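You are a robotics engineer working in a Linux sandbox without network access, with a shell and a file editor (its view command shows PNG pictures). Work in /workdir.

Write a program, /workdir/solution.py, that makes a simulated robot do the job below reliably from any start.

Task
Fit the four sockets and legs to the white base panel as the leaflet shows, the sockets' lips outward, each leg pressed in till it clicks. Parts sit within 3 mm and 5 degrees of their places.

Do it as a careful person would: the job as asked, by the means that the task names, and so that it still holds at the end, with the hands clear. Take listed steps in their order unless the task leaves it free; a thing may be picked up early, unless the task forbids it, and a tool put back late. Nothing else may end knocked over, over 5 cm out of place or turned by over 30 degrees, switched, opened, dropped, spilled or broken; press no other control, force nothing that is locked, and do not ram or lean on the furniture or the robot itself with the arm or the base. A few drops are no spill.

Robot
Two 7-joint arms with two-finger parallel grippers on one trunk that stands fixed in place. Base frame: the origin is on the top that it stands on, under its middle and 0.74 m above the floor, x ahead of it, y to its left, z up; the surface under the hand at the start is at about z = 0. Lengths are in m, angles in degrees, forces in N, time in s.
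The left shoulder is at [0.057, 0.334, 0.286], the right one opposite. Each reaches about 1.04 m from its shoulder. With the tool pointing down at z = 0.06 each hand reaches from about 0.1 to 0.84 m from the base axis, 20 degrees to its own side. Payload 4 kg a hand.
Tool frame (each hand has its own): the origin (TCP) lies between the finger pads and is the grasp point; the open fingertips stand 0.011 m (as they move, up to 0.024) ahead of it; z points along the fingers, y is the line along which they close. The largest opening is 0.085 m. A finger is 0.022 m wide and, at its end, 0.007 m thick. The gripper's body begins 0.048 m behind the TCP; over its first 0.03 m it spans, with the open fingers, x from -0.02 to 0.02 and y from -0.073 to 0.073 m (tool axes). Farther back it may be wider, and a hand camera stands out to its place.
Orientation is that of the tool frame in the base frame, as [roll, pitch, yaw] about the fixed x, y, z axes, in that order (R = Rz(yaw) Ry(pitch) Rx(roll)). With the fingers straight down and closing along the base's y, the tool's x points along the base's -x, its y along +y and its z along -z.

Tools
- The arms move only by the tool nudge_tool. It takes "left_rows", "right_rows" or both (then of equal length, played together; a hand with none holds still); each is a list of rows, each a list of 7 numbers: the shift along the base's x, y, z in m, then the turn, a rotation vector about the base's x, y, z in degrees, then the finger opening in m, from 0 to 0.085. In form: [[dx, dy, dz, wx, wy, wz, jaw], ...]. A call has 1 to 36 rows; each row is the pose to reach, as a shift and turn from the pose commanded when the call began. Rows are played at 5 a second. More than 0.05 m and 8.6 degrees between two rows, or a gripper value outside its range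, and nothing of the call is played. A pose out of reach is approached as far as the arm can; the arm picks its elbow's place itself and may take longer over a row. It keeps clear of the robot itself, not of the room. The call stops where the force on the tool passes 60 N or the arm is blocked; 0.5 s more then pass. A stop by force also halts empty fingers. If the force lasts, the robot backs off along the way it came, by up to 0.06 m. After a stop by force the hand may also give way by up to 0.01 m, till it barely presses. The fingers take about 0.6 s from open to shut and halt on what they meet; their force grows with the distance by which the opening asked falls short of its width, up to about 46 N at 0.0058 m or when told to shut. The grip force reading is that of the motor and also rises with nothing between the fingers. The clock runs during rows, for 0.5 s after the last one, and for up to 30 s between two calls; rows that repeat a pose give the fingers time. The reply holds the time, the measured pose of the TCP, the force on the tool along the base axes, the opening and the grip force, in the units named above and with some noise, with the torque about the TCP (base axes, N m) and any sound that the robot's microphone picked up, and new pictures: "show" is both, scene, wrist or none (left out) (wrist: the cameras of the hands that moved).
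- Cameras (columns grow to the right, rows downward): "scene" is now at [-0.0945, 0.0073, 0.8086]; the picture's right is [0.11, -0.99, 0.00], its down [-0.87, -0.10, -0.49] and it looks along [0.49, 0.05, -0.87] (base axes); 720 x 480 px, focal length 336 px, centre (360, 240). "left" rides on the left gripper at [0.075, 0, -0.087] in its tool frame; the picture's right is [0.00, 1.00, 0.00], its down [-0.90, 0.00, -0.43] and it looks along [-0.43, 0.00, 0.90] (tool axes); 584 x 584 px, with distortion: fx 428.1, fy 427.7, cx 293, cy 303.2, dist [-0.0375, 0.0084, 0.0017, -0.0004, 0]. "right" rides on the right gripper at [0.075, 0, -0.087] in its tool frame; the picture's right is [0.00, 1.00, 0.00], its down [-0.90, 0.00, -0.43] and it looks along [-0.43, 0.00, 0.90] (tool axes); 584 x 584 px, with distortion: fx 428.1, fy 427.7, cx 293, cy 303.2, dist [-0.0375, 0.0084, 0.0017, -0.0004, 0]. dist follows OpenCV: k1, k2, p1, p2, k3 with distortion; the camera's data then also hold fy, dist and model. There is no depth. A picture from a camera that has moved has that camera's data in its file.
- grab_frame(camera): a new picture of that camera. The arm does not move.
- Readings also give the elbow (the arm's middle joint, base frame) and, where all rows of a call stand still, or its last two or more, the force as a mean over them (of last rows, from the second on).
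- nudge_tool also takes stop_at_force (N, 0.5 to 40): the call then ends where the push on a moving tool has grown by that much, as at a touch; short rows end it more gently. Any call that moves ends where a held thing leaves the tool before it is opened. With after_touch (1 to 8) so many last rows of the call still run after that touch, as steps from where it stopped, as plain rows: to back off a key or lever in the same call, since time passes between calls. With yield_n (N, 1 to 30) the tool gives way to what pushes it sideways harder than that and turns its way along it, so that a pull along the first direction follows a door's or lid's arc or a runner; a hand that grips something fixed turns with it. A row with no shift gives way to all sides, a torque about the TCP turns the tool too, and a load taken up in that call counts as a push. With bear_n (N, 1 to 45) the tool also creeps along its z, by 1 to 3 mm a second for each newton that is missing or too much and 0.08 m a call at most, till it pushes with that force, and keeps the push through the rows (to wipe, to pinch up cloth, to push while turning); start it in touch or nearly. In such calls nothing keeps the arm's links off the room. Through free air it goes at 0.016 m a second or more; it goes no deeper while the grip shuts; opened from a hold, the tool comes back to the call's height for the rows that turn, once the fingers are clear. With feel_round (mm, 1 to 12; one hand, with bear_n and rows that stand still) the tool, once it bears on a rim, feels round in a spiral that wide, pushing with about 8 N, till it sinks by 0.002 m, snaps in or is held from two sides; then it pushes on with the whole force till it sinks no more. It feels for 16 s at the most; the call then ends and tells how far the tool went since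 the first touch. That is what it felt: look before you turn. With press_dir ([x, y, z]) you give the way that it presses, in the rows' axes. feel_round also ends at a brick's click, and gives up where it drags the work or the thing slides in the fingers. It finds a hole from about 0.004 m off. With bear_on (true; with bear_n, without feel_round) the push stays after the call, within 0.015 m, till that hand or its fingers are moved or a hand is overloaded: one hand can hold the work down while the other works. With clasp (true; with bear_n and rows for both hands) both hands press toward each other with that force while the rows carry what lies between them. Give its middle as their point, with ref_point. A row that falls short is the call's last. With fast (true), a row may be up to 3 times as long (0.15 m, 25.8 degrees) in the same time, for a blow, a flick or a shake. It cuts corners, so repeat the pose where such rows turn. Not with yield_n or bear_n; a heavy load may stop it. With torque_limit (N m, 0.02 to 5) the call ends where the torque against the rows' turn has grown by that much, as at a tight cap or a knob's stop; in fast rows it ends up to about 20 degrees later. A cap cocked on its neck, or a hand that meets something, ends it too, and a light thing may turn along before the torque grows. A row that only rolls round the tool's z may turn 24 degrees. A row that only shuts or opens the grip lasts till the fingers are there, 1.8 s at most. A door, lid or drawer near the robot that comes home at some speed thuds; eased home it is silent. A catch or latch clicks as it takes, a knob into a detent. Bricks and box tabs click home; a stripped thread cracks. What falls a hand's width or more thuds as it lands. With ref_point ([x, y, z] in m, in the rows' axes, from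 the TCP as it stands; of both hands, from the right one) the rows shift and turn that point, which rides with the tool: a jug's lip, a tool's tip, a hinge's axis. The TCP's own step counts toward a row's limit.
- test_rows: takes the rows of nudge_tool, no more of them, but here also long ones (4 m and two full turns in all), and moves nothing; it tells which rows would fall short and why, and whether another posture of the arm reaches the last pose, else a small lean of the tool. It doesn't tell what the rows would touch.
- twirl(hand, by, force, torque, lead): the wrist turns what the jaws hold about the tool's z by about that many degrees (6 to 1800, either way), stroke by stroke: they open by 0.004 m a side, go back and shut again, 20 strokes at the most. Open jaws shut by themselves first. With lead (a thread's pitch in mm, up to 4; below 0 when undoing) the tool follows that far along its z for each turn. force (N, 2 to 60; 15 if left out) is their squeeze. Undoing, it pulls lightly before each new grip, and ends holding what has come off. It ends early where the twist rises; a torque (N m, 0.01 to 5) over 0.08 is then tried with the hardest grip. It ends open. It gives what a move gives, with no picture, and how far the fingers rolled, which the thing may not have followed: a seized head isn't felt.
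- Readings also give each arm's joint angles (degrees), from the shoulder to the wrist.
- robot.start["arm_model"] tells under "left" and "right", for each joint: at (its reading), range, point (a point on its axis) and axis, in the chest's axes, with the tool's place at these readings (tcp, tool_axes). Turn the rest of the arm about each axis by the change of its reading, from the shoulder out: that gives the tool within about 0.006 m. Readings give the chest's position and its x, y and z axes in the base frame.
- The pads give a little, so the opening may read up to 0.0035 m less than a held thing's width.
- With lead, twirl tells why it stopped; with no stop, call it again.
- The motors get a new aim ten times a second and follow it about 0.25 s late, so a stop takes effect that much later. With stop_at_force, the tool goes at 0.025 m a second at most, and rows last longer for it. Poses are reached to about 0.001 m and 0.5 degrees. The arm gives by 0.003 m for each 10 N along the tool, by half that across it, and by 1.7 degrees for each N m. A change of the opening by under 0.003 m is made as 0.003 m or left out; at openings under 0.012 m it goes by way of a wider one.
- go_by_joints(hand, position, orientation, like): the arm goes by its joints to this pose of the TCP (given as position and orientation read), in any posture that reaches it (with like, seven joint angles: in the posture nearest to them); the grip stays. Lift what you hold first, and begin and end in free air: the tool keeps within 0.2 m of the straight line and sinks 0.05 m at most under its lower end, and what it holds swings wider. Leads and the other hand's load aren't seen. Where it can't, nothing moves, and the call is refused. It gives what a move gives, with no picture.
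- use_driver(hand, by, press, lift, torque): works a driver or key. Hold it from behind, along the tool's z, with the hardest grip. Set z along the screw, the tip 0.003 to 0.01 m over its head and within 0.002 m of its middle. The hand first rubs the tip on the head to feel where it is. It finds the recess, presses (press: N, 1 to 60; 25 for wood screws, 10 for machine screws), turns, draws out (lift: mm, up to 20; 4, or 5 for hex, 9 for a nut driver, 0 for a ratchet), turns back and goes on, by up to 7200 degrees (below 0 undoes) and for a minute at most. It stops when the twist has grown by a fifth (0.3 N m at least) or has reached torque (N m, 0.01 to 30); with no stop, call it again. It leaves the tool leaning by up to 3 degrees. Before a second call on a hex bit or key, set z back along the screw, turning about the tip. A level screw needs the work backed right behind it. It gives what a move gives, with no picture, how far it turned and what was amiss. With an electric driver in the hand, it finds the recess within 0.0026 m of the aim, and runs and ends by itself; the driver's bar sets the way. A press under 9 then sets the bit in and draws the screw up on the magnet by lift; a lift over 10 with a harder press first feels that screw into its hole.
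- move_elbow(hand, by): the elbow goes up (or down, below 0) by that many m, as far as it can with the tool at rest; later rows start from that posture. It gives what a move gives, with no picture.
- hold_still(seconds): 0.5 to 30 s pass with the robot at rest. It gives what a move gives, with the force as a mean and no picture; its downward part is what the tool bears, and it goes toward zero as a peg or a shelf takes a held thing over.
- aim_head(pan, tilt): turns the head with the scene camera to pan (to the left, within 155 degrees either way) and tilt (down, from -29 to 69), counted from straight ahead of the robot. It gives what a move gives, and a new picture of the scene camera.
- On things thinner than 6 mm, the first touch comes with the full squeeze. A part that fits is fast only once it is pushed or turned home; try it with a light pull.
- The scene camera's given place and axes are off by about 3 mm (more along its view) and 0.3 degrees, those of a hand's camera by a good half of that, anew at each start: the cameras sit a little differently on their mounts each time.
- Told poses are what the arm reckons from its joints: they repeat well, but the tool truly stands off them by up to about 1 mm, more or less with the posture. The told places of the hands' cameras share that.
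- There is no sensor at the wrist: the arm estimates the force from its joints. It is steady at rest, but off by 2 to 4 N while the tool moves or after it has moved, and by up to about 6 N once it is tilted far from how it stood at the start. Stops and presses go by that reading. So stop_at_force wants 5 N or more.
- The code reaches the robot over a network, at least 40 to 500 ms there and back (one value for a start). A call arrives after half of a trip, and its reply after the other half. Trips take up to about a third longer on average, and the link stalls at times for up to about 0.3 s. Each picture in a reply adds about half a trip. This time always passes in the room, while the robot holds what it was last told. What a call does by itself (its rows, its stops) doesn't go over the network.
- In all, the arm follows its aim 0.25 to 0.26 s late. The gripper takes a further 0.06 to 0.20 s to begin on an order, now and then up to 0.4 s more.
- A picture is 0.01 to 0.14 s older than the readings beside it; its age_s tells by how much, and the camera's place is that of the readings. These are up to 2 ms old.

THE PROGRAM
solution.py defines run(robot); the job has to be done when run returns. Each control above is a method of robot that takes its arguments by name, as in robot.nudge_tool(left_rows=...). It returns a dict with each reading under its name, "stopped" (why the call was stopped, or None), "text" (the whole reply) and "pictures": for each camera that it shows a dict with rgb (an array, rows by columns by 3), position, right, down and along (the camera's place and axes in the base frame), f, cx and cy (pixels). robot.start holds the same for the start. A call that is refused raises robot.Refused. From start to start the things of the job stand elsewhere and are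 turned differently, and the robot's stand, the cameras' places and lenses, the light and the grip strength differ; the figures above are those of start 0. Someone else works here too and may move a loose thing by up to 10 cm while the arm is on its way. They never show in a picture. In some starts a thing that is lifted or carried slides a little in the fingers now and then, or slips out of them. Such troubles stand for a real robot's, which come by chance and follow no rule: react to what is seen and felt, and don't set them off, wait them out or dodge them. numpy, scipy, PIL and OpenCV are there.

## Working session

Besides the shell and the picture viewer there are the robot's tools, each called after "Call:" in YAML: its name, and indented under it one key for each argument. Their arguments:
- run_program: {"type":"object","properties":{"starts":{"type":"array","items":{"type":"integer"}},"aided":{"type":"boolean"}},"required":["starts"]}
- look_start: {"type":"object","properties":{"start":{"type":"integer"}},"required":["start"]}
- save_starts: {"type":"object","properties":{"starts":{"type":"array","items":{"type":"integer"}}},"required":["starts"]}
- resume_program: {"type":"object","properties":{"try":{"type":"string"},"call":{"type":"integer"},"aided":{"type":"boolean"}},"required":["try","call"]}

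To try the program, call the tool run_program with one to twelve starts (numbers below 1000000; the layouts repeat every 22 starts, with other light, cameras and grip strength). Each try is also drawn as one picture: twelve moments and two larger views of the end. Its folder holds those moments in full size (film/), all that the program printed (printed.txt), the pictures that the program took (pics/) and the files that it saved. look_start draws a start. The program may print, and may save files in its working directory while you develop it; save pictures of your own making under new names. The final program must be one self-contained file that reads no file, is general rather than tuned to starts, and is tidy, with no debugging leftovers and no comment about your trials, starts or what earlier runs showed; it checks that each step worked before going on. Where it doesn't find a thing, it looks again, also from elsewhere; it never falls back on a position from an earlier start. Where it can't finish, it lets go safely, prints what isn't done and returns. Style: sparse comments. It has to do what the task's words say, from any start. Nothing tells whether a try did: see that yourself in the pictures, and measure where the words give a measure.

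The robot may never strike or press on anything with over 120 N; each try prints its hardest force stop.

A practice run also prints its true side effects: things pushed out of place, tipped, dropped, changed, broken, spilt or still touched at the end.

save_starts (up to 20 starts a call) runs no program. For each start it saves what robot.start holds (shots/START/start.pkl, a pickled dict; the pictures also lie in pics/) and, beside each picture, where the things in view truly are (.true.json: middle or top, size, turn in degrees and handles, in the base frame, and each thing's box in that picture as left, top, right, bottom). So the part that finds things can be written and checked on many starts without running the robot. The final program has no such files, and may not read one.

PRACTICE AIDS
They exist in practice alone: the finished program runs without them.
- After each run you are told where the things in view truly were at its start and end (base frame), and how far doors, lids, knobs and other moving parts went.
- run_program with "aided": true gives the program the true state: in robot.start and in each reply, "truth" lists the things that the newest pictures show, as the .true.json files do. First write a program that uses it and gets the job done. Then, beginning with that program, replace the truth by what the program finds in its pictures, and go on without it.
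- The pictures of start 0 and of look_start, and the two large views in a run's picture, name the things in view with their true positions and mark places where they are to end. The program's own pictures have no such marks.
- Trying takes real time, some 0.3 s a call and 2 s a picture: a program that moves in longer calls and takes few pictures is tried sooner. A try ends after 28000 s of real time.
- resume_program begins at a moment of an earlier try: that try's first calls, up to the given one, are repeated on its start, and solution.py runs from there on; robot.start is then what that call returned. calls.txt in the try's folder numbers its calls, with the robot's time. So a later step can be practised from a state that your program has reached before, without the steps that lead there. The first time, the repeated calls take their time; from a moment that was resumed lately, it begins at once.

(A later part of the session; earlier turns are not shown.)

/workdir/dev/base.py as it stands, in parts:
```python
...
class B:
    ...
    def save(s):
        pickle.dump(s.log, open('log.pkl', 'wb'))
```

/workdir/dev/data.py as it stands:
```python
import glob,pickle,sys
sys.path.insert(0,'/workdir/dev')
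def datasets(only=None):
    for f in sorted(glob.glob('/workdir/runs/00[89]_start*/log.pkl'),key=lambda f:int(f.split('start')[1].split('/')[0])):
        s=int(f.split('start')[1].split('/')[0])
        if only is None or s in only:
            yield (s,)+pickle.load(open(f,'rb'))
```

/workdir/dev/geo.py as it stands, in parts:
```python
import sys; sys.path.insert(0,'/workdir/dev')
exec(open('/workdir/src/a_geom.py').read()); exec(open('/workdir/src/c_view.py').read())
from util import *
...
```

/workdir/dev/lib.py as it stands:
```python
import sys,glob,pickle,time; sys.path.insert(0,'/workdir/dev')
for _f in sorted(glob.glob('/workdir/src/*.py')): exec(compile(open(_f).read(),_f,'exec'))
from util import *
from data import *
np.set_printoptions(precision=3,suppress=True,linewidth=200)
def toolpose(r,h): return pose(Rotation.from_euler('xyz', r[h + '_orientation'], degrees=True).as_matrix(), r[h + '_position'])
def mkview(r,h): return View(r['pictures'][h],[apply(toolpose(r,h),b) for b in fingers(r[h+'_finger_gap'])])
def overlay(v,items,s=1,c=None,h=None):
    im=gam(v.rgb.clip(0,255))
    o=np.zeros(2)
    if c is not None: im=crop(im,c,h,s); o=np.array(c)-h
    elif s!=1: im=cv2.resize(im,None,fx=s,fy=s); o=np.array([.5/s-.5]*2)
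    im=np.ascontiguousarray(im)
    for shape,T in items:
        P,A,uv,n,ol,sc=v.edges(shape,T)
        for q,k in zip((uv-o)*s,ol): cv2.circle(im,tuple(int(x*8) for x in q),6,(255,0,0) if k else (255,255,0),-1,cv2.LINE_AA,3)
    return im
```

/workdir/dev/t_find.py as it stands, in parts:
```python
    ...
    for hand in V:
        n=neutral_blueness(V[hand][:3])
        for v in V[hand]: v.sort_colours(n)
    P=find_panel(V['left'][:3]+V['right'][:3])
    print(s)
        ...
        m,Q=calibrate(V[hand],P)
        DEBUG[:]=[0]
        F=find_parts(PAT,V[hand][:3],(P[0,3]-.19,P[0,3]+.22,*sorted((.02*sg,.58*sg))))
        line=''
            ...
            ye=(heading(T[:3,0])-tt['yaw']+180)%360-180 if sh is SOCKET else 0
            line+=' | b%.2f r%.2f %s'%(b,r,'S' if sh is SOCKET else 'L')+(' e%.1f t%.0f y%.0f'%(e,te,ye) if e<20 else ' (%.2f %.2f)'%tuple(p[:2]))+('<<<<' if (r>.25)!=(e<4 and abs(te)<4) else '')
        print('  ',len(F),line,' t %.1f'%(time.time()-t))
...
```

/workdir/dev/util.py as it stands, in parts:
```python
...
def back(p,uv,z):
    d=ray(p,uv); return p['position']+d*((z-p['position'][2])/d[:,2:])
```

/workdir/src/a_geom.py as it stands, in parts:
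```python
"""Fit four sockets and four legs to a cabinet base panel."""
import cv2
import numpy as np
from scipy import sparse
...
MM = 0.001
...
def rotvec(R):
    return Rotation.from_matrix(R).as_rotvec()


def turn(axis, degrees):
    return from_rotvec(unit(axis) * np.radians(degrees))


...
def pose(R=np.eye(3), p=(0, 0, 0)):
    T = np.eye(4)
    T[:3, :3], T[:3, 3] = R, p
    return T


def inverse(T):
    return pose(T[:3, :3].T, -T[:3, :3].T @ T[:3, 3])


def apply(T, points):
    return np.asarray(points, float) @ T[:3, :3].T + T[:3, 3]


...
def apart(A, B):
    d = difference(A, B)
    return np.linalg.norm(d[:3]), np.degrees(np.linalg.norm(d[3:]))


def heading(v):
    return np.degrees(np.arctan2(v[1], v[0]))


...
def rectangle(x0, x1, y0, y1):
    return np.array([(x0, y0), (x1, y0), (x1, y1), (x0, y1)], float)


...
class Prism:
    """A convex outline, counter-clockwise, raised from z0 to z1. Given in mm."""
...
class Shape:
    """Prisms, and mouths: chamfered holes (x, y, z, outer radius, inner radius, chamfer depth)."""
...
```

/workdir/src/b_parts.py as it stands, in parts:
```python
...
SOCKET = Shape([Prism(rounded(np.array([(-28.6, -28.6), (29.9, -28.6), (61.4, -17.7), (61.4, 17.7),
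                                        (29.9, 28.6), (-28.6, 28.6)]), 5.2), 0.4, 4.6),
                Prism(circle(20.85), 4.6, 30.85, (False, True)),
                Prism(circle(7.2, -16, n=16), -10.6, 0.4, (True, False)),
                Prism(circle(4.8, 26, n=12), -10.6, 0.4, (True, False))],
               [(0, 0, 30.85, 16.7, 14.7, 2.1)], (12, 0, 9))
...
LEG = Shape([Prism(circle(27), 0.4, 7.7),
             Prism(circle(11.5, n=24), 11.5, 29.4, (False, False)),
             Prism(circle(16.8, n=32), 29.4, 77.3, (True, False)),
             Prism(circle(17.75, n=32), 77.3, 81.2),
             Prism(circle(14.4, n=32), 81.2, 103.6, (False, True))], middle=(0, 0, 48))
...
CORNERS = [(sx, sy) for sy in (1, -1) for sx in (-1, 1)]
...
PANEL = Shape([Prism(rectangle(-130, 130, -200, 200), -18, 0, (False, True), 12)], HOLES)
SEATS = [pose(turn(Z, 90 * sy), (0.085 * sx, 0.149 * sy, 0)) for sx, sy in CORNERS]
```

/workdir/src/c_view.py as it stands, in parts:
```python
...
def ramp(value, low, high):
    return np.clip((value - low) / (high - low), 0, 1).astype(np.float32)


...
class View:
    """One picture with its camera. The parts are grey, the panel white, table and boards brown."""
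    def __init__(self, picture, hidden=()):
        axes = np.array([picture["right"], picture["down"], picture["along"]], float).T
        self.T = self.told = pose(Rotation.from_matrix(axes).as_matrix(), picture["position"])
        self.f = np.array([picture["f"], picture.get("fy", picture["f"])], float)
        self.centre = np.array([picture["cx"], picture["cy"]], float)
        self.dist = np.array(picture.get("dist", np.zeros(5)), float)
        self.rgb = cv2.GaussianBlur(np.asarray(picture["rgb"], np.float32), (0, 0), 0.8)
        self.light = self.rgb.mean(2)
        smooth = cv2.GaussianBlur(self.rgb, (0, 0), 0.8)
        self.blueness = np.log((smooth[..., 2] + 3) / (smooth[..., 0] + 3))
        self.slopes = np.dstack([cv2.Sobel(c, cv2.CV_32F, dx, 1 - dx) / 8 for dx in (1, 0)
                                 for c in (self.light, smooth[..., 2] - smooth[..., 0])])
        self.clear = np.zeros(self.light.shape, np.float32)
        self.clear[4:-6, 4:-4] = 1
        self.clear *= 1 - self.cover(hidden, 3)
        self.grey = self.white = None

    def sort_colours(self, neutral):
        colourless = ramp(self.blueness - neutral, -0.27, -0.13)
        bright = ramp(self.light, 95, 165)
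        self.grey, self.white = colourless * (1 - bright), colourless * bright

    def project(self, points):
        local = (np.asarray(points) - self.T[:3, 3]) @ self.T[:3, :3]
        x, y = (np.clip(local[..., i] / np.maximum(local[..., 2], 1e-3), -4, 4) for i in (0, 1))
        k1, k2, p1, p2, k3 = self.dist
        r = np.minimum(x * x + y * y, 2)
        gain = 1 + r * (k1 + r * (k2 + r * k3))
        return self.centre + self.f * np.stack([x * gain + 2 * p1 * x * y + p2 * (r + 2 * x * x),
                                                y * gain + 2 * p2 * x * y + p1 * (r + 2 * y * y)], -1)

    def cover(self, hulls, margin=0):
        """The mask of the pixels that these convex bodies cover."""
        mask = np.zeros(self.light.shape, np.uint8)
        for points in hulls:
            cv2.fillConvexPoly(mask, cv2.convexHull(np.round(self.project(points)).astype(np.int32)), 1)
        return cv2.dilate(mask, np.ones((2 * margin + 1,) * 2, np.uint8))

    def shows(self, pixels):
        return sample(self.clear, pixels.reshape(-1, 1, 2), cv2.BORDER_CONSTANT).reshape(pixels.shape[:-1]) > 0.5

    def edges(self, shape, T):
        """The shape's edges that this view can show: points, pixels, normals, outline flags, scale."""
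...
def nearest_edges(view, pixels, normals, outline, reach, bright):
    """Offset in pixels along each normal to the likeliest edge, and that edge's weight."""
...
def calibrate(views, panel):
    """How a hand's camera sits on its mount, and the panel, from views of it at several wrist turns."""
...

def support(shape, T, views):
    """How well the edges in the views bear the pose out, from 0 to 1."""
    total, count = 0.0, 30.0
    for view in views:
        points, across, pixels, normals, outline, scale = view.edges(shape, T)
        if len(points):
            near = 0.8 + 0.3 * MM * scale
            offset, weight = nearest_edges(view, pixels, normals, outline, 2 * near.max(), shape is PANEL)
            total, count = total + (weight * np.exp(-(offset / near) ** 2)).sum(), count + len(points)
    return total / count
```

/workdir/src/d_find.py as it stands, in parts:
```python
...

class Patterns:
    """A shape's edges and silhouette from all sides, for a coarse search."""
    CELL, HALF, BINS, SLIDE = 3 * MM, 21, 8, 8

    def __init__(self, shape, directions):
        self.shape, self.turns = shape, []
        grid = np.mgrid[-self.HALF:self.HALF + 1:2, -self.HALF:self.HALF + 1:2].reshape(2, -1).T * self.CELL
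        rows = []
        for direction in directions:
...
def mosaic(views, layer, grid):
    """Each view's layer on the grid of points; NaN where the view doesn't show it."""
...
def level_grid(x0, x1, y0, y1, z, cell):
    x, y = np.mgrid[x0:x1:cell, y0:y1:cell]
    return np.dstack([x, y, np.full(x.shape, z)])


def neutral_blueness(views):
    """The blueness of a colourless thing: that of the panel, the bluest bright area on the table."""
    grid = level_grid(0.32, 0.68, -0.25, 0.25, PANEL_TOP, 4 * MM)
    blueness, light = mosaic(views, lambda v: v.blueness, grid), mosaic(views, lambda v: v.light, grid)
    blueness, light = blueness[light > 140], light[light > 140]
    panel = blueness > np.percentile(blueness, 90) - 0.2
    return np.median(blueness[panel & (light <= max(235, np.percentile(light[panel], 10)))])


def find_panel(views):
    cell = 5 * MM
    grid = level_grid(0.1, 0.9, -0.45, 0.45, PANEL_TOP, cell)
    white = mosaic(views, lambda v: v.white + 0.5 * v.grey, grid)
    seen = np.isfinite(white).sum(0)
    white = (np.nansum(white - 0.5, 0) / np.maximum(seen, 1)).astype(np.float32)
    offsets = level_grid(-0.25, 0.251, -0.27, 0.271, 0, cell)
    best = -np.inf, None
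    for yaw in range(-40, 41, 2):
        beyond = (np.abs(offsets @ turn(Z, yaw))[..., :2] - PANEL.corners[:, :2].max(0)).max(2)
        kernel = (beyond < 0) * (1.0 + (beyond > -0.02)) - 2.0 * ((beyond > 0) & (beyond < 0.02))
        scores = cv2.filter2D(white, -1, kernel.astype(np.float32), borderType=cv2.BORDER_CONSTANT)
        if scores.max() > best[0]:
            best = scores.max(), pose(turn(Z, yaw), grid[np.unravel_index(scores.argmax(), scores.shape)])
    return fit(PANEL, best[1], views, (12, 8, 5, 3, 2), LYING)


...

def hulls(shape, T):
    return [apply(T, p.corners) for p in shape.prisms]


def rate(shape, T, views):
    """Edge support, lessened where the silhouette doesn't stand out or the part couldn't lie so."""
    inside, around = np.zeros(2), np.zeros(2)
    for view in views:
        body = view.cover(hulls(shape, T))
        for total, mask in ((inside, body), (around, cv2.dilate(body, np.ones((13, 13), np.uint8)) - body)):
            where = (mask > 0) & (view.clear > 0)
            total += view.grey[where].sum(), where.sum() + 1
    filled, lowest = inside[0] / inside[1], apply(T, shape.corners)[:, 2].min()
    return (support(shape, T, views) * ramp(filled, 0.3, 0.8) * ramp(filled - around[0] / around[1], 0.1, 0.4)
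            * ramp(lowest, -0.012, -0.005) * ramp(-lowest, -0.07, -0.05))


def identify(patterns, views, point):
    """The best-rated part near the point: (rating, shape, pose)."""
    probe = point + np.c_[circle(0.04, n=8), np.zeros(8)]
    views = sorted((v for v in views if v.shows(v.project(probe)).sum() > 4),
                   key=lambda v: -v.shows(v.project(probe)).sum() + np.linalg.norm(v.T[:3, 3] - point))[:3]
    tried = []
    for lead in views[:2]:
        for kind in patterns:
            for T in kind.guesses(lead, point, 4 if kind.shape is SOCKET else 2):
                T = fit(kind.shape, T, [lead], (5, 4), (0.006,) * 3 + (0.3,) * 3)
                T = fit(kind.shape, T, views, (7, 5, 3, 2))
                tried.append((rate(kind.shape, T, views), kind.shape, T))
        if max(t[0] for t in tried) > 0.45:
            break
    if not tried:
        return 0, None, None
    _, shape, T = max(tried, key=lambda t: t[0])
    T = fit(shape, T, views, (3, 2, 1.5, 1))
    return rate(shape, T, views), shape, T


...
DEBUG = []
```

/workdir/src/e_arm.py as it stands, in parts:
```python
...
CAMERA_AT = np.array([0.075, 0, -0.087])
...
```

```bash
cd /workdir; python3 - <<'E'
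a=open('src/c_view.py').read()
old=a[a.index("    def sort_colours"):a.index("    def project(")]
new='''    def sort_colours(self, brown, panel=None):
        """Sets the masks. On the panel only what is darker than its surroundings counts as grey."""
        self.grey = ramp(self.blueness - brown, 0.13, 0.27)
        self.white = self.grey * ramp(self.light, 95, 165)
        if panel is not None:
            on_panel = self.cover(hulls(PANEL, panel), 3) > 0
            if on_panel.any():
                size = int(0.07 * self.f[0] / max(self.T[2, 3], 0.15) / 2) | 1
                backdrop = np.where(on_panel, self.light, np.percentile(self.light[on_panel], 80))
                backdrop = cv2.morphologyEx(backdrop[::2, ::2].astype(np.float32), cv2.MORPH_CLOSE, np.ones((size, size)))
                self.grey *= 1 - on_panel * ramp(self.light / cv2.resize(backdrop + 1, on_panel.shape[::-1]), 0.6, 0.85)

'''
a=a.replace(old,new)
old=a[a.index("def support("):]
new='''def support(shape, T, views):
    """How well the edges in the views bear the pose out, from 0 to 1; few edges prove little."""
    total, count = 0.0, 1.0
    for view in views:
        points, across, pixels, normals, outline, scale = view.edges(shape, T)
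        if len(points):
            near = 0.8 + 0.3 * MM * scale
            offset, weight = nearest_edges(view, pixels, normals, outline, 2 * near.max(), shape is PANEL)
            total, count = total + (weight * np.exp(-(offset / near) ** 2)).sum(), count + len(points) + 40
    return total / count
'''
a=a.replace(old,new)
open('src/c_view.py','w').write(a)
a=open('src/d_find.py').read()
old=a[a.index("def neutral_blueness"):a.index("def find_panel")]
new='''def table_blueness(views, side):
    grid = level_grid(0.3, 0.66, *sorted((0.24 * side, 0.56 * side)), 0, 4 * MM)
    return np.nanmedian(mosaic(views, lambda v: v.blueness, grid))


'''
a=a.replace(old,new)
a=a.replace("lambda v: v.white + 0.5 * v.grey","lambda v: 0.5 * (v.white + v.grey)")
old=a[a.index("def hulls("):a.index("def rate(")]
a=a.replace(old,'')
a=a.replace('''        if max(t[0] for t in tried) > 0.45:
            break
''','')
open('src/d_find.py','w').write(a)
b=open('src/a_geom.py').read()
open('src/a_geom.py','w').write(b+old)
a=open('dev/t_find.py').read()
a=a.replace('''        n=neutral_blueness(V[hand][:3])
        for v in V[hand]: v.sort_colours(n)
''','''        N[hand]=table_blueness(V[hand][:3],1 if hand=='left' else -1)
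        for v in V[hand]: v.sort_colours(N[hand])
''').replace("ims=[]","ims=[];N={}").replace("        DEBUG[:]=[0]","        DEBUG[:]=[0]\n        for v in V[hand]: v.sort_colours(N[hand],Q)")
a=a.replace("line+=' | b%.2f r%.2f %s'%(b,r,'S' if sh is SOCKET else 'L')+(' e%.1f t%.0f y%.0f'%(e,te,ye) if e<20","line+=' | b%.2f r%.2f %s'%(b,r,'S' if sh is SOCKET else 'L')+(' e%.1f'%(e) if e<20")
open('dev/t_find.py','w').write(a)
E
python3 dev/t_find.py
```

```text
0
   4  | b0.77 r0.50 S e1.6 | b0.75 r0.46 S e1.6 | b0.48 r0.32 L e1.9 | b0.50 r0.30 L e1.9 none  t 3.7
   4  | b0.76 r0.50 S e1.2 | b0.75 r0.52 S e0.5 | b0.51 r0.33 L e2.2 | b0.52 r0.33 L e1.7 | b0.47 r0.11 S (0.27 -0.16) none | b0.31 r0.10 S (0.27 -0.19) | b0.30 r0.00 S (0.27 -0.14)  t 8.9
2
   4  | b0.77 r0.51 S e0.7 | b0.75 r0.52 S e0.8 | b0.49 r0.35 L e1.3 | b0.49 r0.35 L e1.5  t 3.9
   4  | b0.77 r0.53 S e0.8 | b0.77 r0.53 S e0.3 | b0.54 r0.38 L e1.2 | b0.54 r0.38 L e1.7  t 7.2
3
   4  | b0.76 r0.52 S e1.3 | b0.76 r0.53 S e1.8 | b0.49 r0.37 L e2.6 | b0.50 r0.35 L e2.4 | b0.32 r0.07 S (0.25 0.17) none  t 4.6
   4  | b0.78 r0.50 S e0.8 | b0.74 r0.53 S e1.1 | b0.53 r0.34 L e1.6 | b0.53 r0.35 L e1.6 | b0.33 r0.05 S (0.25 -0.16) | b0.30 r0.11 S (0.26 -0.02) | b0.29 r0.04 S (0.26 -0.18)  t 9.7
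6
   4  | b0.76 r0.55 S e2.5 | b0.76 r0.53 S e1.2 | b0.52 r0.39 L e1.3 | b0.54 r0.38 L e1.4 | b0.30 r0.13 L (0.29 0.02) | b0.25 r0.16 L (0.29 0.05)  t 5.1
   4  | b0.77 r0.46 S e3.2 | b0.76 r0.47 S e2.3 | b0.52 r0.30 L e3.0 | b0.52 r0.30 L e3.2 | b0.32 r0.20 S (0.29 -0.18) | b0.30 r0.21 S (0.29 -0.03)  t 10.0
7
   4  | b0.74 r0.51 S e1.8 | b0.70 r0.53 S e2.2 | b0.51 r0.39 L e2.5 | b0.52 r0.40 L e2.6  t 4.1
   4  | b0.77 r0.51 S e0.9 | b0.78 r0.54 S e1.4 | b0.52 r0.37 L e1.1 | b0.52 r0.37 L e1.1  t 8.0
8
   4  | b0.78 r0.44 S e1.4 | b0.76 r0.55 S e2.3 | b0.48 r0.31 L e1.8 | b0.48 r0.30 L e2.8  t 3.7
   4  | b0.76 r0.48 S e1.5 | b0.74 r0.53 S e0.7 | b0.52 r0.38 L e0.6 | b0.53 r0.35 L e0.7  t 7.3
9
   4  | b0.78 r0.46 S e3.3 | b0.77 r0.49 S e2.7 | b0.51 r0.33 L e2.0 | b0.52 r0.35 L e2.0  t 3.8
   4  | b0.76 r0.52 S e0.9 | b0.75 r0.52 S e1.1 | b0.51 r0.35 L e1.0 | b0.51 r0.34 L e0.9  t 7.5
10
   4  | b0.78 r0.55 S e1.2 | b0.75 r0.52 S e1.5 | b0.50 r0.41 L e1.8 | b0.51 r0.40 L e1.6 none  t 3.9
   4  | b0.77 r0.51 S e1.3 | b0.69 r0.50 S e1.1 | b0.53 r0.40 L e0.6 | b0.51 r0.39 L e0.5 | b0.46 r0.13 S (0.27 -0.16) none | b0.26 r0.13 S (0.27 -0.19)  t 9.1
13
   4  | b0.76 r0.56 S e1.5 | b0.75 r0.54 S e1.6 | b0.50 r0.36 L e1.6 | b0.50 r0.34 L e1.7  t 3.9
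   4  | b0.77 r0.47 S e2.1 | b0.74 r0.45 S e2.4 | b0.51 r0.31 L e1.7 | b0.53 r0.31 L e2.3  t 7.5
14
   4  | b0.77 r0.50 S e1.1 | b0.74 r0.48 S e1.5 | b0.48 r0.30 L e2.3 | b0.49 r0.30 L e1.3 none  t 3.8
   4  | b0.75 r0.42 S e3.8 | b0.73 r0.49 S e3.0 | b0.53 r0.36 L e2.8 | b0.54 r0.33 L e3.0 none | b0.36 r0.15 S (0.28 -0.17) | b0.27 r0.03 S (0.28 -0.14)  t 8.4
15
   4  | b0.77 r0.53 S e1.0 | b0.75 r0.50 S e1.2 | b0.49 r0.37 L e2.4 | b0.50 r0.36 L e2.4 none | b0.35 r0.09 S (0.27 0.19) | b0.26 r0.04 S (0.27 0.16) | b0.25 r0.16 L (0.29 0.04)  t 5.7
   4  | b0.77 r0.46 S e0.7 | b0.77 r0.43 S e0.8 | b0.64 r0.13 S (0.25 -0.16) | b0.52 r0.32 L e0.8 none | b0.50 r0.29 L e0.9 | b0.44 r0.10 S (0.27 -0.18) | b0.43 r0.23 S (0.27 -0.15) | b0.32 r0.21 S (0.28 -0.05) | b0.30 r0.07 S (0.25 -0.20) | b0.29 r0.07 S (0.25 -0.13)  t 12.5
16
   4  | b0.76 r0.53 S e1.0 | b0.76 r0.52 S e1.5 | b0.55 r0.06 S (0.72 0.36) | b0.55 r0.08 S (0.71 0.27) | b0.50 r0.30 L e2.5 | b0.51 r0.28 L e2.2  t 5.3
   4  | b0.77 r0.52 S e1.3 | b0.74 r0.53 S e1.9 | b0.51 r0.29 L e1.9 | b0.52 r0.29 L e1.6  t 8.7
19
   4  | b0.78 r0.56 S e0.4 | b0.76 r0.55 S e0.9 | b0.49 r0.35 L e0.7 | b0.50 r0.33 L e1.0  t 4.0
   4  | b0.77 r0.51 S e0.3 | b0.75 r0.50 S e0.5 | b0.52 r0.34 L e1.3 | b0.52 r0.33 L e1.2 | b0.39 r0.11 S (0.28 -0.17) none  t 8.7
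21
   4  | b0.77 r0.52 S e1.2 | b0.76 r0.55 S e1.0 | b0.49 r0.37 L e1.8 | b0.49 r0.37 L e1.6  t 4.0
   4  | b0.77 r0.46 S e1.1 | b0.76 r0.51 S e1.0 | b0.56 r0.39 L e1.3 | b0.52 r0.34 L e1.1  t 7.5
```

```bash
cd /workdir; ls -la src dev; cat src/d_find.py | sed -n 75,200p
```

```text
dev:
total 40
drwxr-xr-x 2 agent agent 4096 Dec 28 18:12 .
drwxr-xr-x 9 agent agent 4096 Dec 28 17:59 ..
-rw-r--r-- 1 agent agent 2412 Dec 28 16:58 base.py
-rw-r--r-- 1 agent agent 1893 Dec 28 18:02 collect_tail.py
-rw-r--r-- 1 agent agent  341 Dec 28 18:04 data.py
-rw-r--r-- 1 agent agent 3365 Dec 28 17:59 geo.py
-rw-r--r-- 1 agent agent 1377 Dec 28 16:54 kin.py
-rw-r--r-- 1 agent agent  950 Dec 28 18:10 lib.py
-rw-r--r-- 1 agent agent 1507 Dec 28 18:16 t_find.py
-rw-r--r-- 1 agent agent 1438 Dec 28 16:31 util.py

src:
total 52
drwxr-xr-x 2 agent agent 4096 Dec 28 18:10 .
drwxr-xr-x 9 agent agent 4096 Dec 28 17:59 ..
-rw-r--r-- 1 agent agent 6949 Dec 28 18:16 a_geom.py
-rw-r--r-- 1 agent agent 1479 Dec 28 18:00 b_parts.py
-rw-r--r-- 1 agent agent 8720 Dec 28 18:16 c_view.py
-rw-r--r-- 1 agent agent 9356 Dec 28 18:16 d_find.py
-rw-r--r-- 1 agent agent 4279 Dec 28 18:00 e_arm.py
    k = np.arange(160) + 0.5
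    z, around = 1 - k / 80, k * np.pi * (3 - np.sqrt(5))
    sphere = np.c_[np.sqrt(1 - z * z) * np.cos(around), np.sqrt(1 - z * z) * np.sin(around), z]
    return [Patterns(SOCKET, sphere), Patterns(LEG, [turn(Y, a) @ Z for a in range(5, 180, 10)])]


def mosaic(views, layer, grid):
    """Each view's layer on the grid of points; NaN where the view doesn't show it."""
    found = []
    for view in views:
        at = view.project(grid)
        found.append(np.where(sample(view.clear, at, cv2.BORDER_CONSTANT) > 0.5, sample(layer(view), at), np.nan))
    return np.array(found)


def level_grid(x0, x1, y0, y1, z, cell):
    x, y = np.mgrid[x0:x1:cell, y0:y1:cell]
    return np.dstack([x, y, np.full(x.shape, z)])


def table_blueness(views, side):
    grid = level_grid(0.3, 0.66, *sorted((0.24 * side, 0.56 * side)), 0, 4 * MM)
    return np.nanmedian(mosaic(views, lambda v: v.blueness, grid))


def find_panel(views):
    cell = 5 * MM
    grid = level_grid(0.1, 0.9, -0.45, 0.45, PANEL_TOP, cell)
    white = mosaic(views, lambda v: 0.5 * (v.white + v.grey), grid)
    seen = np.isfinite(white).sum(0)
    white = (np.nansum(white - 0.5, 0) / np.maximum(seen, 1)).astype(np.float32)
    offsets = level_grid(-0.25, 0.251, -0.27, 0.271, 0, cell)
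    best = -np.inf, None
    for yaw in range(-40, 41, 2):
        beyond = (np.abs(offsets @ turn(Z, yaw))[..., :2] - PANEL.corners[:, :2].max(0)).max(2)
        kernel = (beyond < 0) * (1.0 + (beyond > -0.02)) - 2.0 * ((beyond > 0) & (beyond < 0.02))
        scores = cv2.filter2D(white, -1, kernel.astype(np.float32), borderType=cv2.BORDER_CONSTANT)
        if scores.max() > best[0]:
            best = scores.max(), pose(turn(Z, yaw), grid[np.unravel_index(scores.argmax(), scores.shape)])
    return fit(PANEL, best[1], views, (12, 8, 5, 3, 2), LYING)


LYING = (0.02, 0.02, 1e-5, 1e-5, 1e-5, 0.2)


def rate(shape, T, views):
    """Edge support, lessened where the silhouette doesn't stand out or the part couldn't lie so."""
    inside, around = np.zeros(2), np.zeros(2)
    for view in views:
        body = view.cover(hulls(shape, T))
        for total, mask in ((inside, body), (around, cv2.dilate(body, np.ones((13, 13), np.uint8)) - body)):
            where = (mask > 0) & (view.clear > 0)
            total += view.grey[where].sum(), where.sum() + 1
    filled, lowest = inside[0] / inside[1], apply(T, shape.corners)[:, 2].min()
    return (support(shape, T, views) * ramp(filled, 0.3, 0.8) * ramp(filled - around[0] / around[1], 0.1, 0.4)
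            * ramp(lowest, -0.012, -0.005) * ramp(-lowest, -0.07, -0.05))


def identify(patterns, views, point):
    """The best-rated part near the point: (rating, shape, pose)."""
    probe = point + np.c_[circle(0.04, n=8), np.zeros(8)]
    views = sorted((v for v in views if v.shows(v.project(probe)).sum() > 4),
                   key=lambda v: -v.shows(v.project(probe)).sum() + np.linalg.norm(v.T[:3, 3] - point))[:3]
    tried = []
    for lead in views[:2]:
        for kind in patterns:
            for T in kind.guesses(lead, point, 4 if kind.shape is SOCKET else 2):
                T = fit(kind.shape, T, [lead], (5, 4), (0.006,) * 3 + (0.3,) * 3)
                T = fit(kind.shape, T, views, (7, 5, 3, 2))
                tried.append((rate(kind.shape, T, views), kind.shape, T))
    if not tried:
        return 0, None, None
    _, shape, T = max(tried, key=lambda t: t[0])
    T = fit(shape, T, views, (3, 2, 1.5, 1))
    return rate(shape, T, views), shape, T


def find_parts(patterns, views, bounds, known=()):
    """Sockets and legs within the bounds, other than the known ones, as (shape, pose)."""
    cell = 4 * MM
    grid = level_grid(bounds[0] - 0.08, bounds[1] + 0.08, bounds[2] - 0.08, bounds[3] + 0.08, 0.03, cell)
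    untried = np.zeros(grid.shape[:2])
    untried[20:-20, 20:-20] = 1
    found = []
    for _ in range(24):
        bodies = [h for shape, T in list(known) + found for h in hulls(shape, T)]
        grey = mosaic(views, lambda v: v.grey * (1 - v.cover(bodies, 2)), grid)
        seen = np.isfinite(grey).sum(0)
        grey = np.where(seen > 0, 0.5 * np.nansum(grey, 0) / np.maximum(seen, 1)
                        + 0.5 * np.nan_to_num(grey, nan=1).min(0), 0).astype(np.float32)
        grey -= cv2.morphologyEx(grey, cv2.MORPH_OPEN, np.ones((21, 21)))
        blobs = (cv2.GaussianBlur(grey, (0, 0), 4) - 0.5 * cv2.GaussianBlur(grey, (0, 0), 12)) * untried
        if blobs.max() < 0.25:
            break
        point = grid[np.unravel_index(blobs.argmax(), blobs.shape)]
        rating, shape, T = identify(patterns, views, point)
        if DEBUG: DEBUG.append((point, blobs.max(), rating, shape, T))
        untried *= np.linalg.norm(grid - point, axis=2) > 0.025
        if rating > 0.25 and all(np.linalg.norm(apply(T, shape.middle) - apply(U, other.middle)) > 0.025
                                 for other, U in list(known) + found):
            found.append((shape, T))
    return found
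DEBUG = []
```

```bash
cd /workdir
cat > /tmp/a.py <<'E'
exec(open('/workdir/dev/lib.py').read())
ims=[]
for s in (0,16,15,3):
    r=pickle.load(open(f'shots/{s}/start.pkl','rb')); p=r['pictures']['scene']
    if s==0:
        print(back(p,[(255,281),(497,294)],.265), back(p,[(282,338),(459,350)],0))
    im=cv2.resize(p['rgb'][130:400,160:560],None,fx=2,fy=2,interpolation=cv2.INTER_CUBIC); ims.append(im)
save('a.png',grid(ims,2))
s,truth,log=next(datasets([0]))
p=log[1][2]['pictures']['left']
print(back(p,np.array([(673-400,268),(797-400,264)])*584/400,0))
E
python3 /tmp/a.py
```

```text
[[ 0.108  0.214  0.265]
 [ 0.13  -0.203  0.265]] [[ 0.072  0.212  0.   ]
 [ 0.09  -0.205  0.   ]]
[[ 0.264  0.199 -0.   ]
 [ 0.27  -0.029  0.   ]]
```

View /workdir/v/a.png

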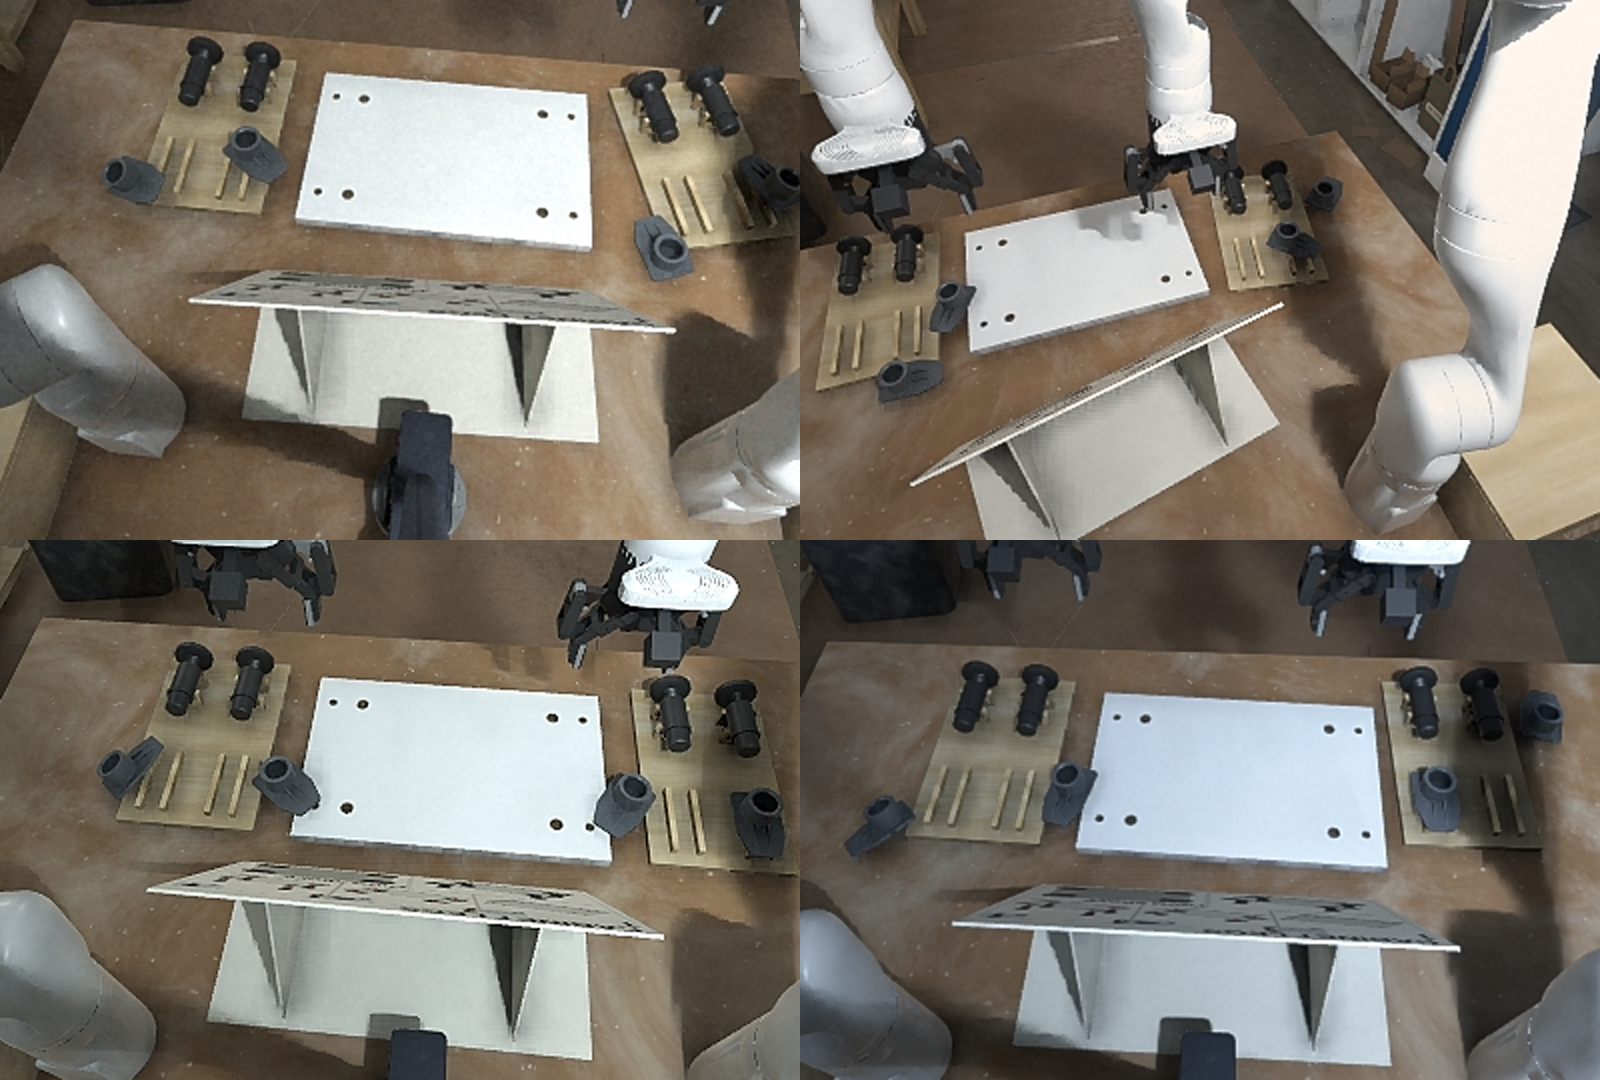

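```bash
cd /workdir; cat >> src/b_parts.py <<'E'
# Board frame: origin on the table under its middle, x toward the feet of its two legs.
BOARD = Shape([Prism(rectangle(-140, 140, -90, 90), 0, 12)]
              + [Prism(rectangle(-125, -35, y - 4, y + 4), 0, 26) for y in (-61, -29, 29, 61)]
              + [Prism(rectangle(x - 4, x + 4, y - 24, y + 24), 0, 40) for x in (54, 86) for y in (-45, 45)])

# The leaflet's stand is a wedge; its outline stands upright once it is turned by UPRIGHT.
LEAFLET = Shape([Prism(np.array([(-97.0, 0), (97, 0), (-53, 267), (-62, 267)]), -210, 210)])
UPRIGHT = turn(X, 90)


E
python3 - <<'E'
a=open('/workdir/src/b_parts.py').read()
a=a.replace("for sx, sy in CORNERS]\n\n\n# Board","for sx, sy in CORNERS]\n\n# Board")
open('/workdir/src/b_parts.py','w').write(a)
a=open('/workdir/src/d_find.py').read()
new='''def find_leaflet(view, panel):
    """The stand's pose, from the pale area that its sheet and its base cover in the scene picture."""
    pale = (ramp(view.blueness - view.brown, 0.05, 0.2) - 0.5) * (1 - view.cover(hulls(PANEL, panel)))
    corners = LEAFLET.corners

    def place(x):
        return pose(turn(Z, x[2] * 250) @ UPRIGHT, (x[0], x[1], 0))

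    def misfit(x):
        T = place(x)
        return -(pale * view.cover([apply(T, corners[[0, 1, 4, 5]]), apply(T, corners[[1, 2, 5, 6]])])).sum()

    x = np.array([panel[0, 3] - 0.3, panel[1, 3], 0])
    for step in (0.016, 0.016, 0.016, 0.008, 0.008, 0.004, 0.004):
        x = min((x + step * np.array(d) - step for d in np.ndindex(3, 3, 3)), key=misfit)
    return place(x)


def boards_under(legs):
    """Legs that lie side by side in their cradles tell where their board is."""
    cradled = [T for T in legs if abs(T[2, 3] - 0.041) < 0.006 and abs(T[2, 2]) < 0.1]
    return [pose(turn(Z, heading(-A[:3, 2] - B[:3, 2])), (A[:3, 3] + B[:3, 3] + 0.1225 * (A[:3, 2] + B[:3, 2])) * [0.5, 0.5, 0])
            for i, A in enumerate(cradled) for B in cradled[:i] if abs(apart(A, B)[0] - 0.09) < 0.01]


'''
a=a.replace("LYING = (0.02, 0.02, 1e-5, 1e-5, 1e-5, 0.2)\n\n\n",new)
a=a.replace("class Patterns:","LYING = (0.02, 0.02, 1e-5, 1e-5, 1e-5, 0.2)\nCONVINCING = {SOCKET: 0.3, LEG: 0.2, PANEL: 0.25}\n\n\nclass Patterns:")
a=a.replace("if rating > 0.25 and all(","if shape and rating > CONVINCING[shape] and all(")
a=a.replace("        if DEBUG: DEBUG.append((point, blobs.max(), rating, shape, T))\n","        dbg('seed', point[:2], 'blob %.2f rating %.2f' % (blobs.max(), rating), NAMES.get(shape), quiet=True)  #DBG\n").replace("DEBUG = []\n","\n\n")
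open('/workdir/src/d_find.py','w').write(a)
a=open('/workdir/src/c_view.py').read()
a=a.replace('''        self.grey = ramp(self.blueness - brown, 0.13, 0.27)''','''        self.brown, self.grey = brown, ramp(self.blueness - brown, 0.13, 0.27)''')
a=a.replace("self.grey = self.white = None","self.brown = self.grey = self.white = None")
a=a.replace('''    def shows(self''','''    def behind(self, things):
        """This view without the pixels that the things cover."""
        view = copy.copy(self)
        view.clear = self.clear * (1 - self.cover([h for thing in things for h in hulls(*thing)], 3))
        return view

    def shows(self''')
open('/workdir/src/c_view.py','w').write(a)
a=open('/workdir/src/a_geom.py').read()
a=a.replace('import cv2\n','import copy\n\nimport cv2\n',1)
open('/workdir/src/a_geom.py','w').write(a)
a=open('/workdir/src/b_parts.py').read()
a=a.replace("UPRIGHT = turn(X, 90)\n","UPRIGHT = turn(X, 90)\nNAMES = {SOCKET: \"socket\", LEG: \"leg\"}\n")
open('/workdir/src/b_parts.py','w').write(a)
E
cat > src/a_zdebug.py <<'E'
import os, pickle, time  #DBG
LOG, KEEP = [], []  #DBG
np.set_printoptions(precision=3, suppress=True, linewidth=200)  #DBG
def dbg(*a, quiet=True):  #DBG
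    line = ' '.join(str(x) for x in a)  #DBG
    LOG.append(line)  #DBG
    if not quiet: print(line)  #DBG
def dump():  #DBG
    open('dbg.txt', 'w').write('\n'.join(LOG) + '\n')  #DBG
    pickle.dump(KEEP, open('keep.pkl', 'wb'))  #DBG
def mm(T): return '%s mm %s deg' % (np.round(T[:3, 3] * 1000, 1), np.round(np.degrees(rotvec(T[:3, :3])), 1))  #DBG
E
cat > /tmp/a.py <<'E'
exec(open('/workdir/dev/lib.py').read())
import json
for s in range(26):
    T={}
    for f in glob.glob(f'shots/{s}/**/*.true.json',recursive=True):
        j=json.load(open(f)); j=j if isinstance(j,list) else j.get('things',j)
        for t in j: T[(t['name'],tuple(t['centre']))]=t
    T=list(T.values())
    p=[t for t in T if 'panel' in t['name']][0]; l=[t for t in T if 'leaflet' in t['name']][0]
    r=pickle.load(open(f'shots/{s}/start.pkl','rb')); v=View(r['pictures']['scene'])
    t=time.time()
    v.sort_colours((table_blueness([v],1)+table_blueness([v],-1))/2)
    P=find_panel([v]); L=find_leaflet(v,P)
    print(s,'panel',(P[:2,3]-p['centre'][:2])*1000,'%.1f'%(heading(P[:3,0])-p['yaw']+90),'sup %.2f'%support(PANEL,P,[v]),'leaf',(L[:2,3]-l['centre'][:2])*1000,'%.1f'%(heading(L[:3,0])-l['yaw']+90),'t %.1f'%(time.time()-t),r['left_position'],r['right_position'],
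      [np.round((inverse(toolpose(r,h))@View(r['pictures'][h]).told)[:3,3]*1000-CAMERA_AT*1000,1).tolist() for h in ('left','right')])
E
python3 /tmp/a.py
```

```text
0 panel [1.549 0.792] 0.2 sup 0.66 leaf [ 2.549 -2.208] 0.0 t 0.4 [0.4644, 0.2815, 0.346] [0.496, -0.2225, 0.2821] [[-0.2, -0.9, -0.7], [-0.1, 0.5, 0.5]]
1 panel [0.206 3.962] -0.4 sup 0.47 leaf [-4.794  2.962] 0.0 t 0.3 [0.5009, 0.2132, 0.2942] [0.4473, -0.1076, 0.2452] [[-0.2, 0.8, -0.7], [0.6, -0.1, 0.7]]
2 panel [ 2.738 -2.158] 0.5 sup 0.53 leaf [-2.262 -2.158] 0.0 t 0.2 [0.4049, 0.2173, 0.3487] [0.4258, -0.1742, 0.3199] [[0.9, 0.3, -0.7], [-0.4, -0.3, 0.4]]
3 panel [ 2.477 -0.446] 0.0 sup 0.64 leaf [ 0.477 -0.446] 0.0 t 0.3 [0.5029, 0.2072, 0.2859] [0.4353, -0.1485, 0.3085] [[1.3, -0.5, -1.0], [-0.9, -0.3, 0.9]]
4 panel [6.691 3.934] -0.4 sup 0.58 leaf [3.691 3.934] 0.0 t 0.3 [0.4353, 0.1482, 0.3406] [0.4308, -0.1607, 0.3095] [[0.6, 0.7, -0.7], [-0.2, -0.4, 0.7]]
5 panel [ 6.267 -4.822] 0.1 sup 0.55 leaf [ 0.267 -8.822] 0.0 t 0.3 [0.474, 0.2655, 0.2488] [0.4279, -0.1684, 0.3173] [[0.5, -1.2, -1.2], [-0.6, 0.9, 1.0]]
6 panel [7.593 3.597] -0.6 sup 0.70 leaf [6.593 4.597] 0.0 t 0.4 [0.4082, 0.2128, 0.3209] [0.4326, -0.1536, 0.2663] [[-0.7, -0.1, -0.8], [0.6, 0.1, 0.4]]
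7 panel [-2.927 -2.507] -0.1 sup 0.61 leaf [-4.927 -4.507] 0.0 t 0.2 [0.4896, 0.2366, 0.268] [0.4272, -0.17, 0.333] [[1.4, -0.3, -0.7], [-0.9, 0.1, 0.7]]
8 panel [4.433 4.038] 0.3 sup 0.56 leaf [-0.567  3.038] 0.0 t 0.2 [0.442, 0.1273, 0.2911] [0.4956, -0.2244, 0.2841] [[0.9, 0.1, -0.7], [-0.2, -0.3, 0.6]]
9 panel [-0.525  7.666] 0.6 sup 0.68 leaf [-2.525  4.666] 0.0 t 0.2 [0.473, 0.2686, 0.2523] [0.5002, -0.2132, 0.2957] [[-0.2, 0.7, -0.8], [0.3, -0.3, 0.8]]
10 panel [4.912 1.824] 0.1 sup 0.64 leaf [2.912 2.824] 1.0 t 0.2 [0.4798, 0.2548, 0.2475] [0.4348, -0.1483, 0.2666] [[-0.5, -0.6, -0.6], [0.2, 0.6, 0.2]]
11 panel [3.138 5.761] 0.2 sup 0.50 leaf [1.138 2.761] 0.0 t 0.2 [0.4822, 0.2517, 0.3068] [0.4275, -0.1691, 0.3411] [[1.0, -0.3, -0.7], [-0.6, 0.2, 0.6]]
12 panel [15.022  2.03 ] -0.4 sup 0.43 leaf [11.022  2.03 ] 0.0 t 0.2 [0.4805, 0.2538, 0.2719] [0.4472, -0.1074, 0.3124] [[-0.0, -1.0, -1.1], [-0.2, 0.8, 1.0]]
13 panel [ 2.515 -2.233] 0.3 sup 0.66 leaf [-2.485 -4.233] -1.0 t 0.3 [0.427, 0.1697, 0.3311] [0.4388, -0.1403, 0.3455] [[0.7, 0.5, -0.5], [-0.4, -0.6, 0.9]]
14 panel [7.54  2.188] 0.0 sup 0.63 leaf [3.54  0.188] 0.0 t 0.4 [0.5126, 0.3723, 0.2778] [0.4379, -0.1407, 0.3445] [[-0.9, -0.5, -0.8], [0.4, 0.4, 0.6]]
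15 panel [11.718  3.147] 0.5 sup 0.38 leaf [6.718 0.147] 0.0 t 0.3 [0.4218, 0.1827, 0.3006] [0.4214, -0.1838, 0.2611] [[0.8, 0.7, -0.9], [-0.3, -0.7, 0.4]]
16 panel [ 5.825 -0.411] -0.1 sup 0.65 leaf [ 4.825 -2.411] 0.0 t 0.4 [0.4384, 0.1382, 0.3348] [0.4271, -0.1702, 0.2809] [[0.1, -1.1, -0.9], [-0.1, 0.9, 0.7]]
17 panel [5.72  3.162] -0.1 sup 0.56 leaf [ 1.72  -0.838] 0.0 t 0.3 [0.4179, 0.1919, 0.3398] [0.4286, -0.1649, 0.3214] [[0.5, 0.6, -0.5], [-0.3, -0.4, 0.6]]
18 panel [ 2.63  -3.252] -0.0 sup 0.54 leaf [-1.37  -3.252] 0.0 t 0.3 [0.5029, 0.206, 0.2762] [0.4179, -0.1917, 0.2652] [[0.7, -0.3, -0.4], [-0.4, -0.1, 0.5]]
19 panel [-1.585 -3.768] -0.2 sup 0.64 leaf [-1.585 -4.768] 0.0 t 0.2 [0.403, 0.2211, 0.3124] [0.4245, -0.1764, 0.3256] [[0.2, 0.7, -0.8], [0.6, -0.5, 0.5]]
20 panel [-5.346  0.004] 0.1 sup 0.62 leaf [-9.346  0.004] 0.0 t 0.3 [0.459, 0.2916, 0.2618] [0.4346, -0.1506, 0.2487] [[1.0, 0.6, -0.7], [-0.3, -0.6, 0.9]]
21 panel [ 0.512 -3.442] 0.2 sup 0.64 leaf [ 1.512 -5.442] 0.0 t 0.2 [0.467, 0.2779, 0.3471] [0.4434, -0.1212, 0.2964] [[-0.2, -0.7, -0.8], [0.1, 0.9, 0.6]]
22 panel [ 9.346 -0.915] -0.0 sup 0.66 leaf [ 6.346 -3.915] 0.0 t 0.2 [0.4966, 0.2207, 0.2578] [0.4424, -0.1259, 0.3443] [[0.2, -1.1, -0.8], [-0.6, 0.7, 1.1]]
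23 panel [ 6.475 -1.598] -0.5 sup 0.47 leaf [ 1.475 -6.598] 0.0 t 0.2 [0.3921, 0.2417, 0.3488] [0.4426, -0.126, 0.2601] [[0.9, 0.4, -0.8], [-0.4, -0.6, 1.0]]
24 panel [9.876 4.99 ] 0.8 sup 0.52 leaf [4.876 0.99 ] 0.0 t 0.2 [0.4826, 0.2514, 0.3306] [0.4258, -0.1737, 0.311] [[-1.0, -0.6, -0.7], [1.1, 0.8, 0.8]]
25 panel [-0.697 -1.794] 0.2 sup 0.64 leaf [-2.697 -1.794] 0.0 t 0.2 [0.4694, 0.2736, 0.34] [0.4248, -0.1765, 0.2567] [[1.3, -0.3, -0.9], [-1.0, -0.4, 0.9]]
```

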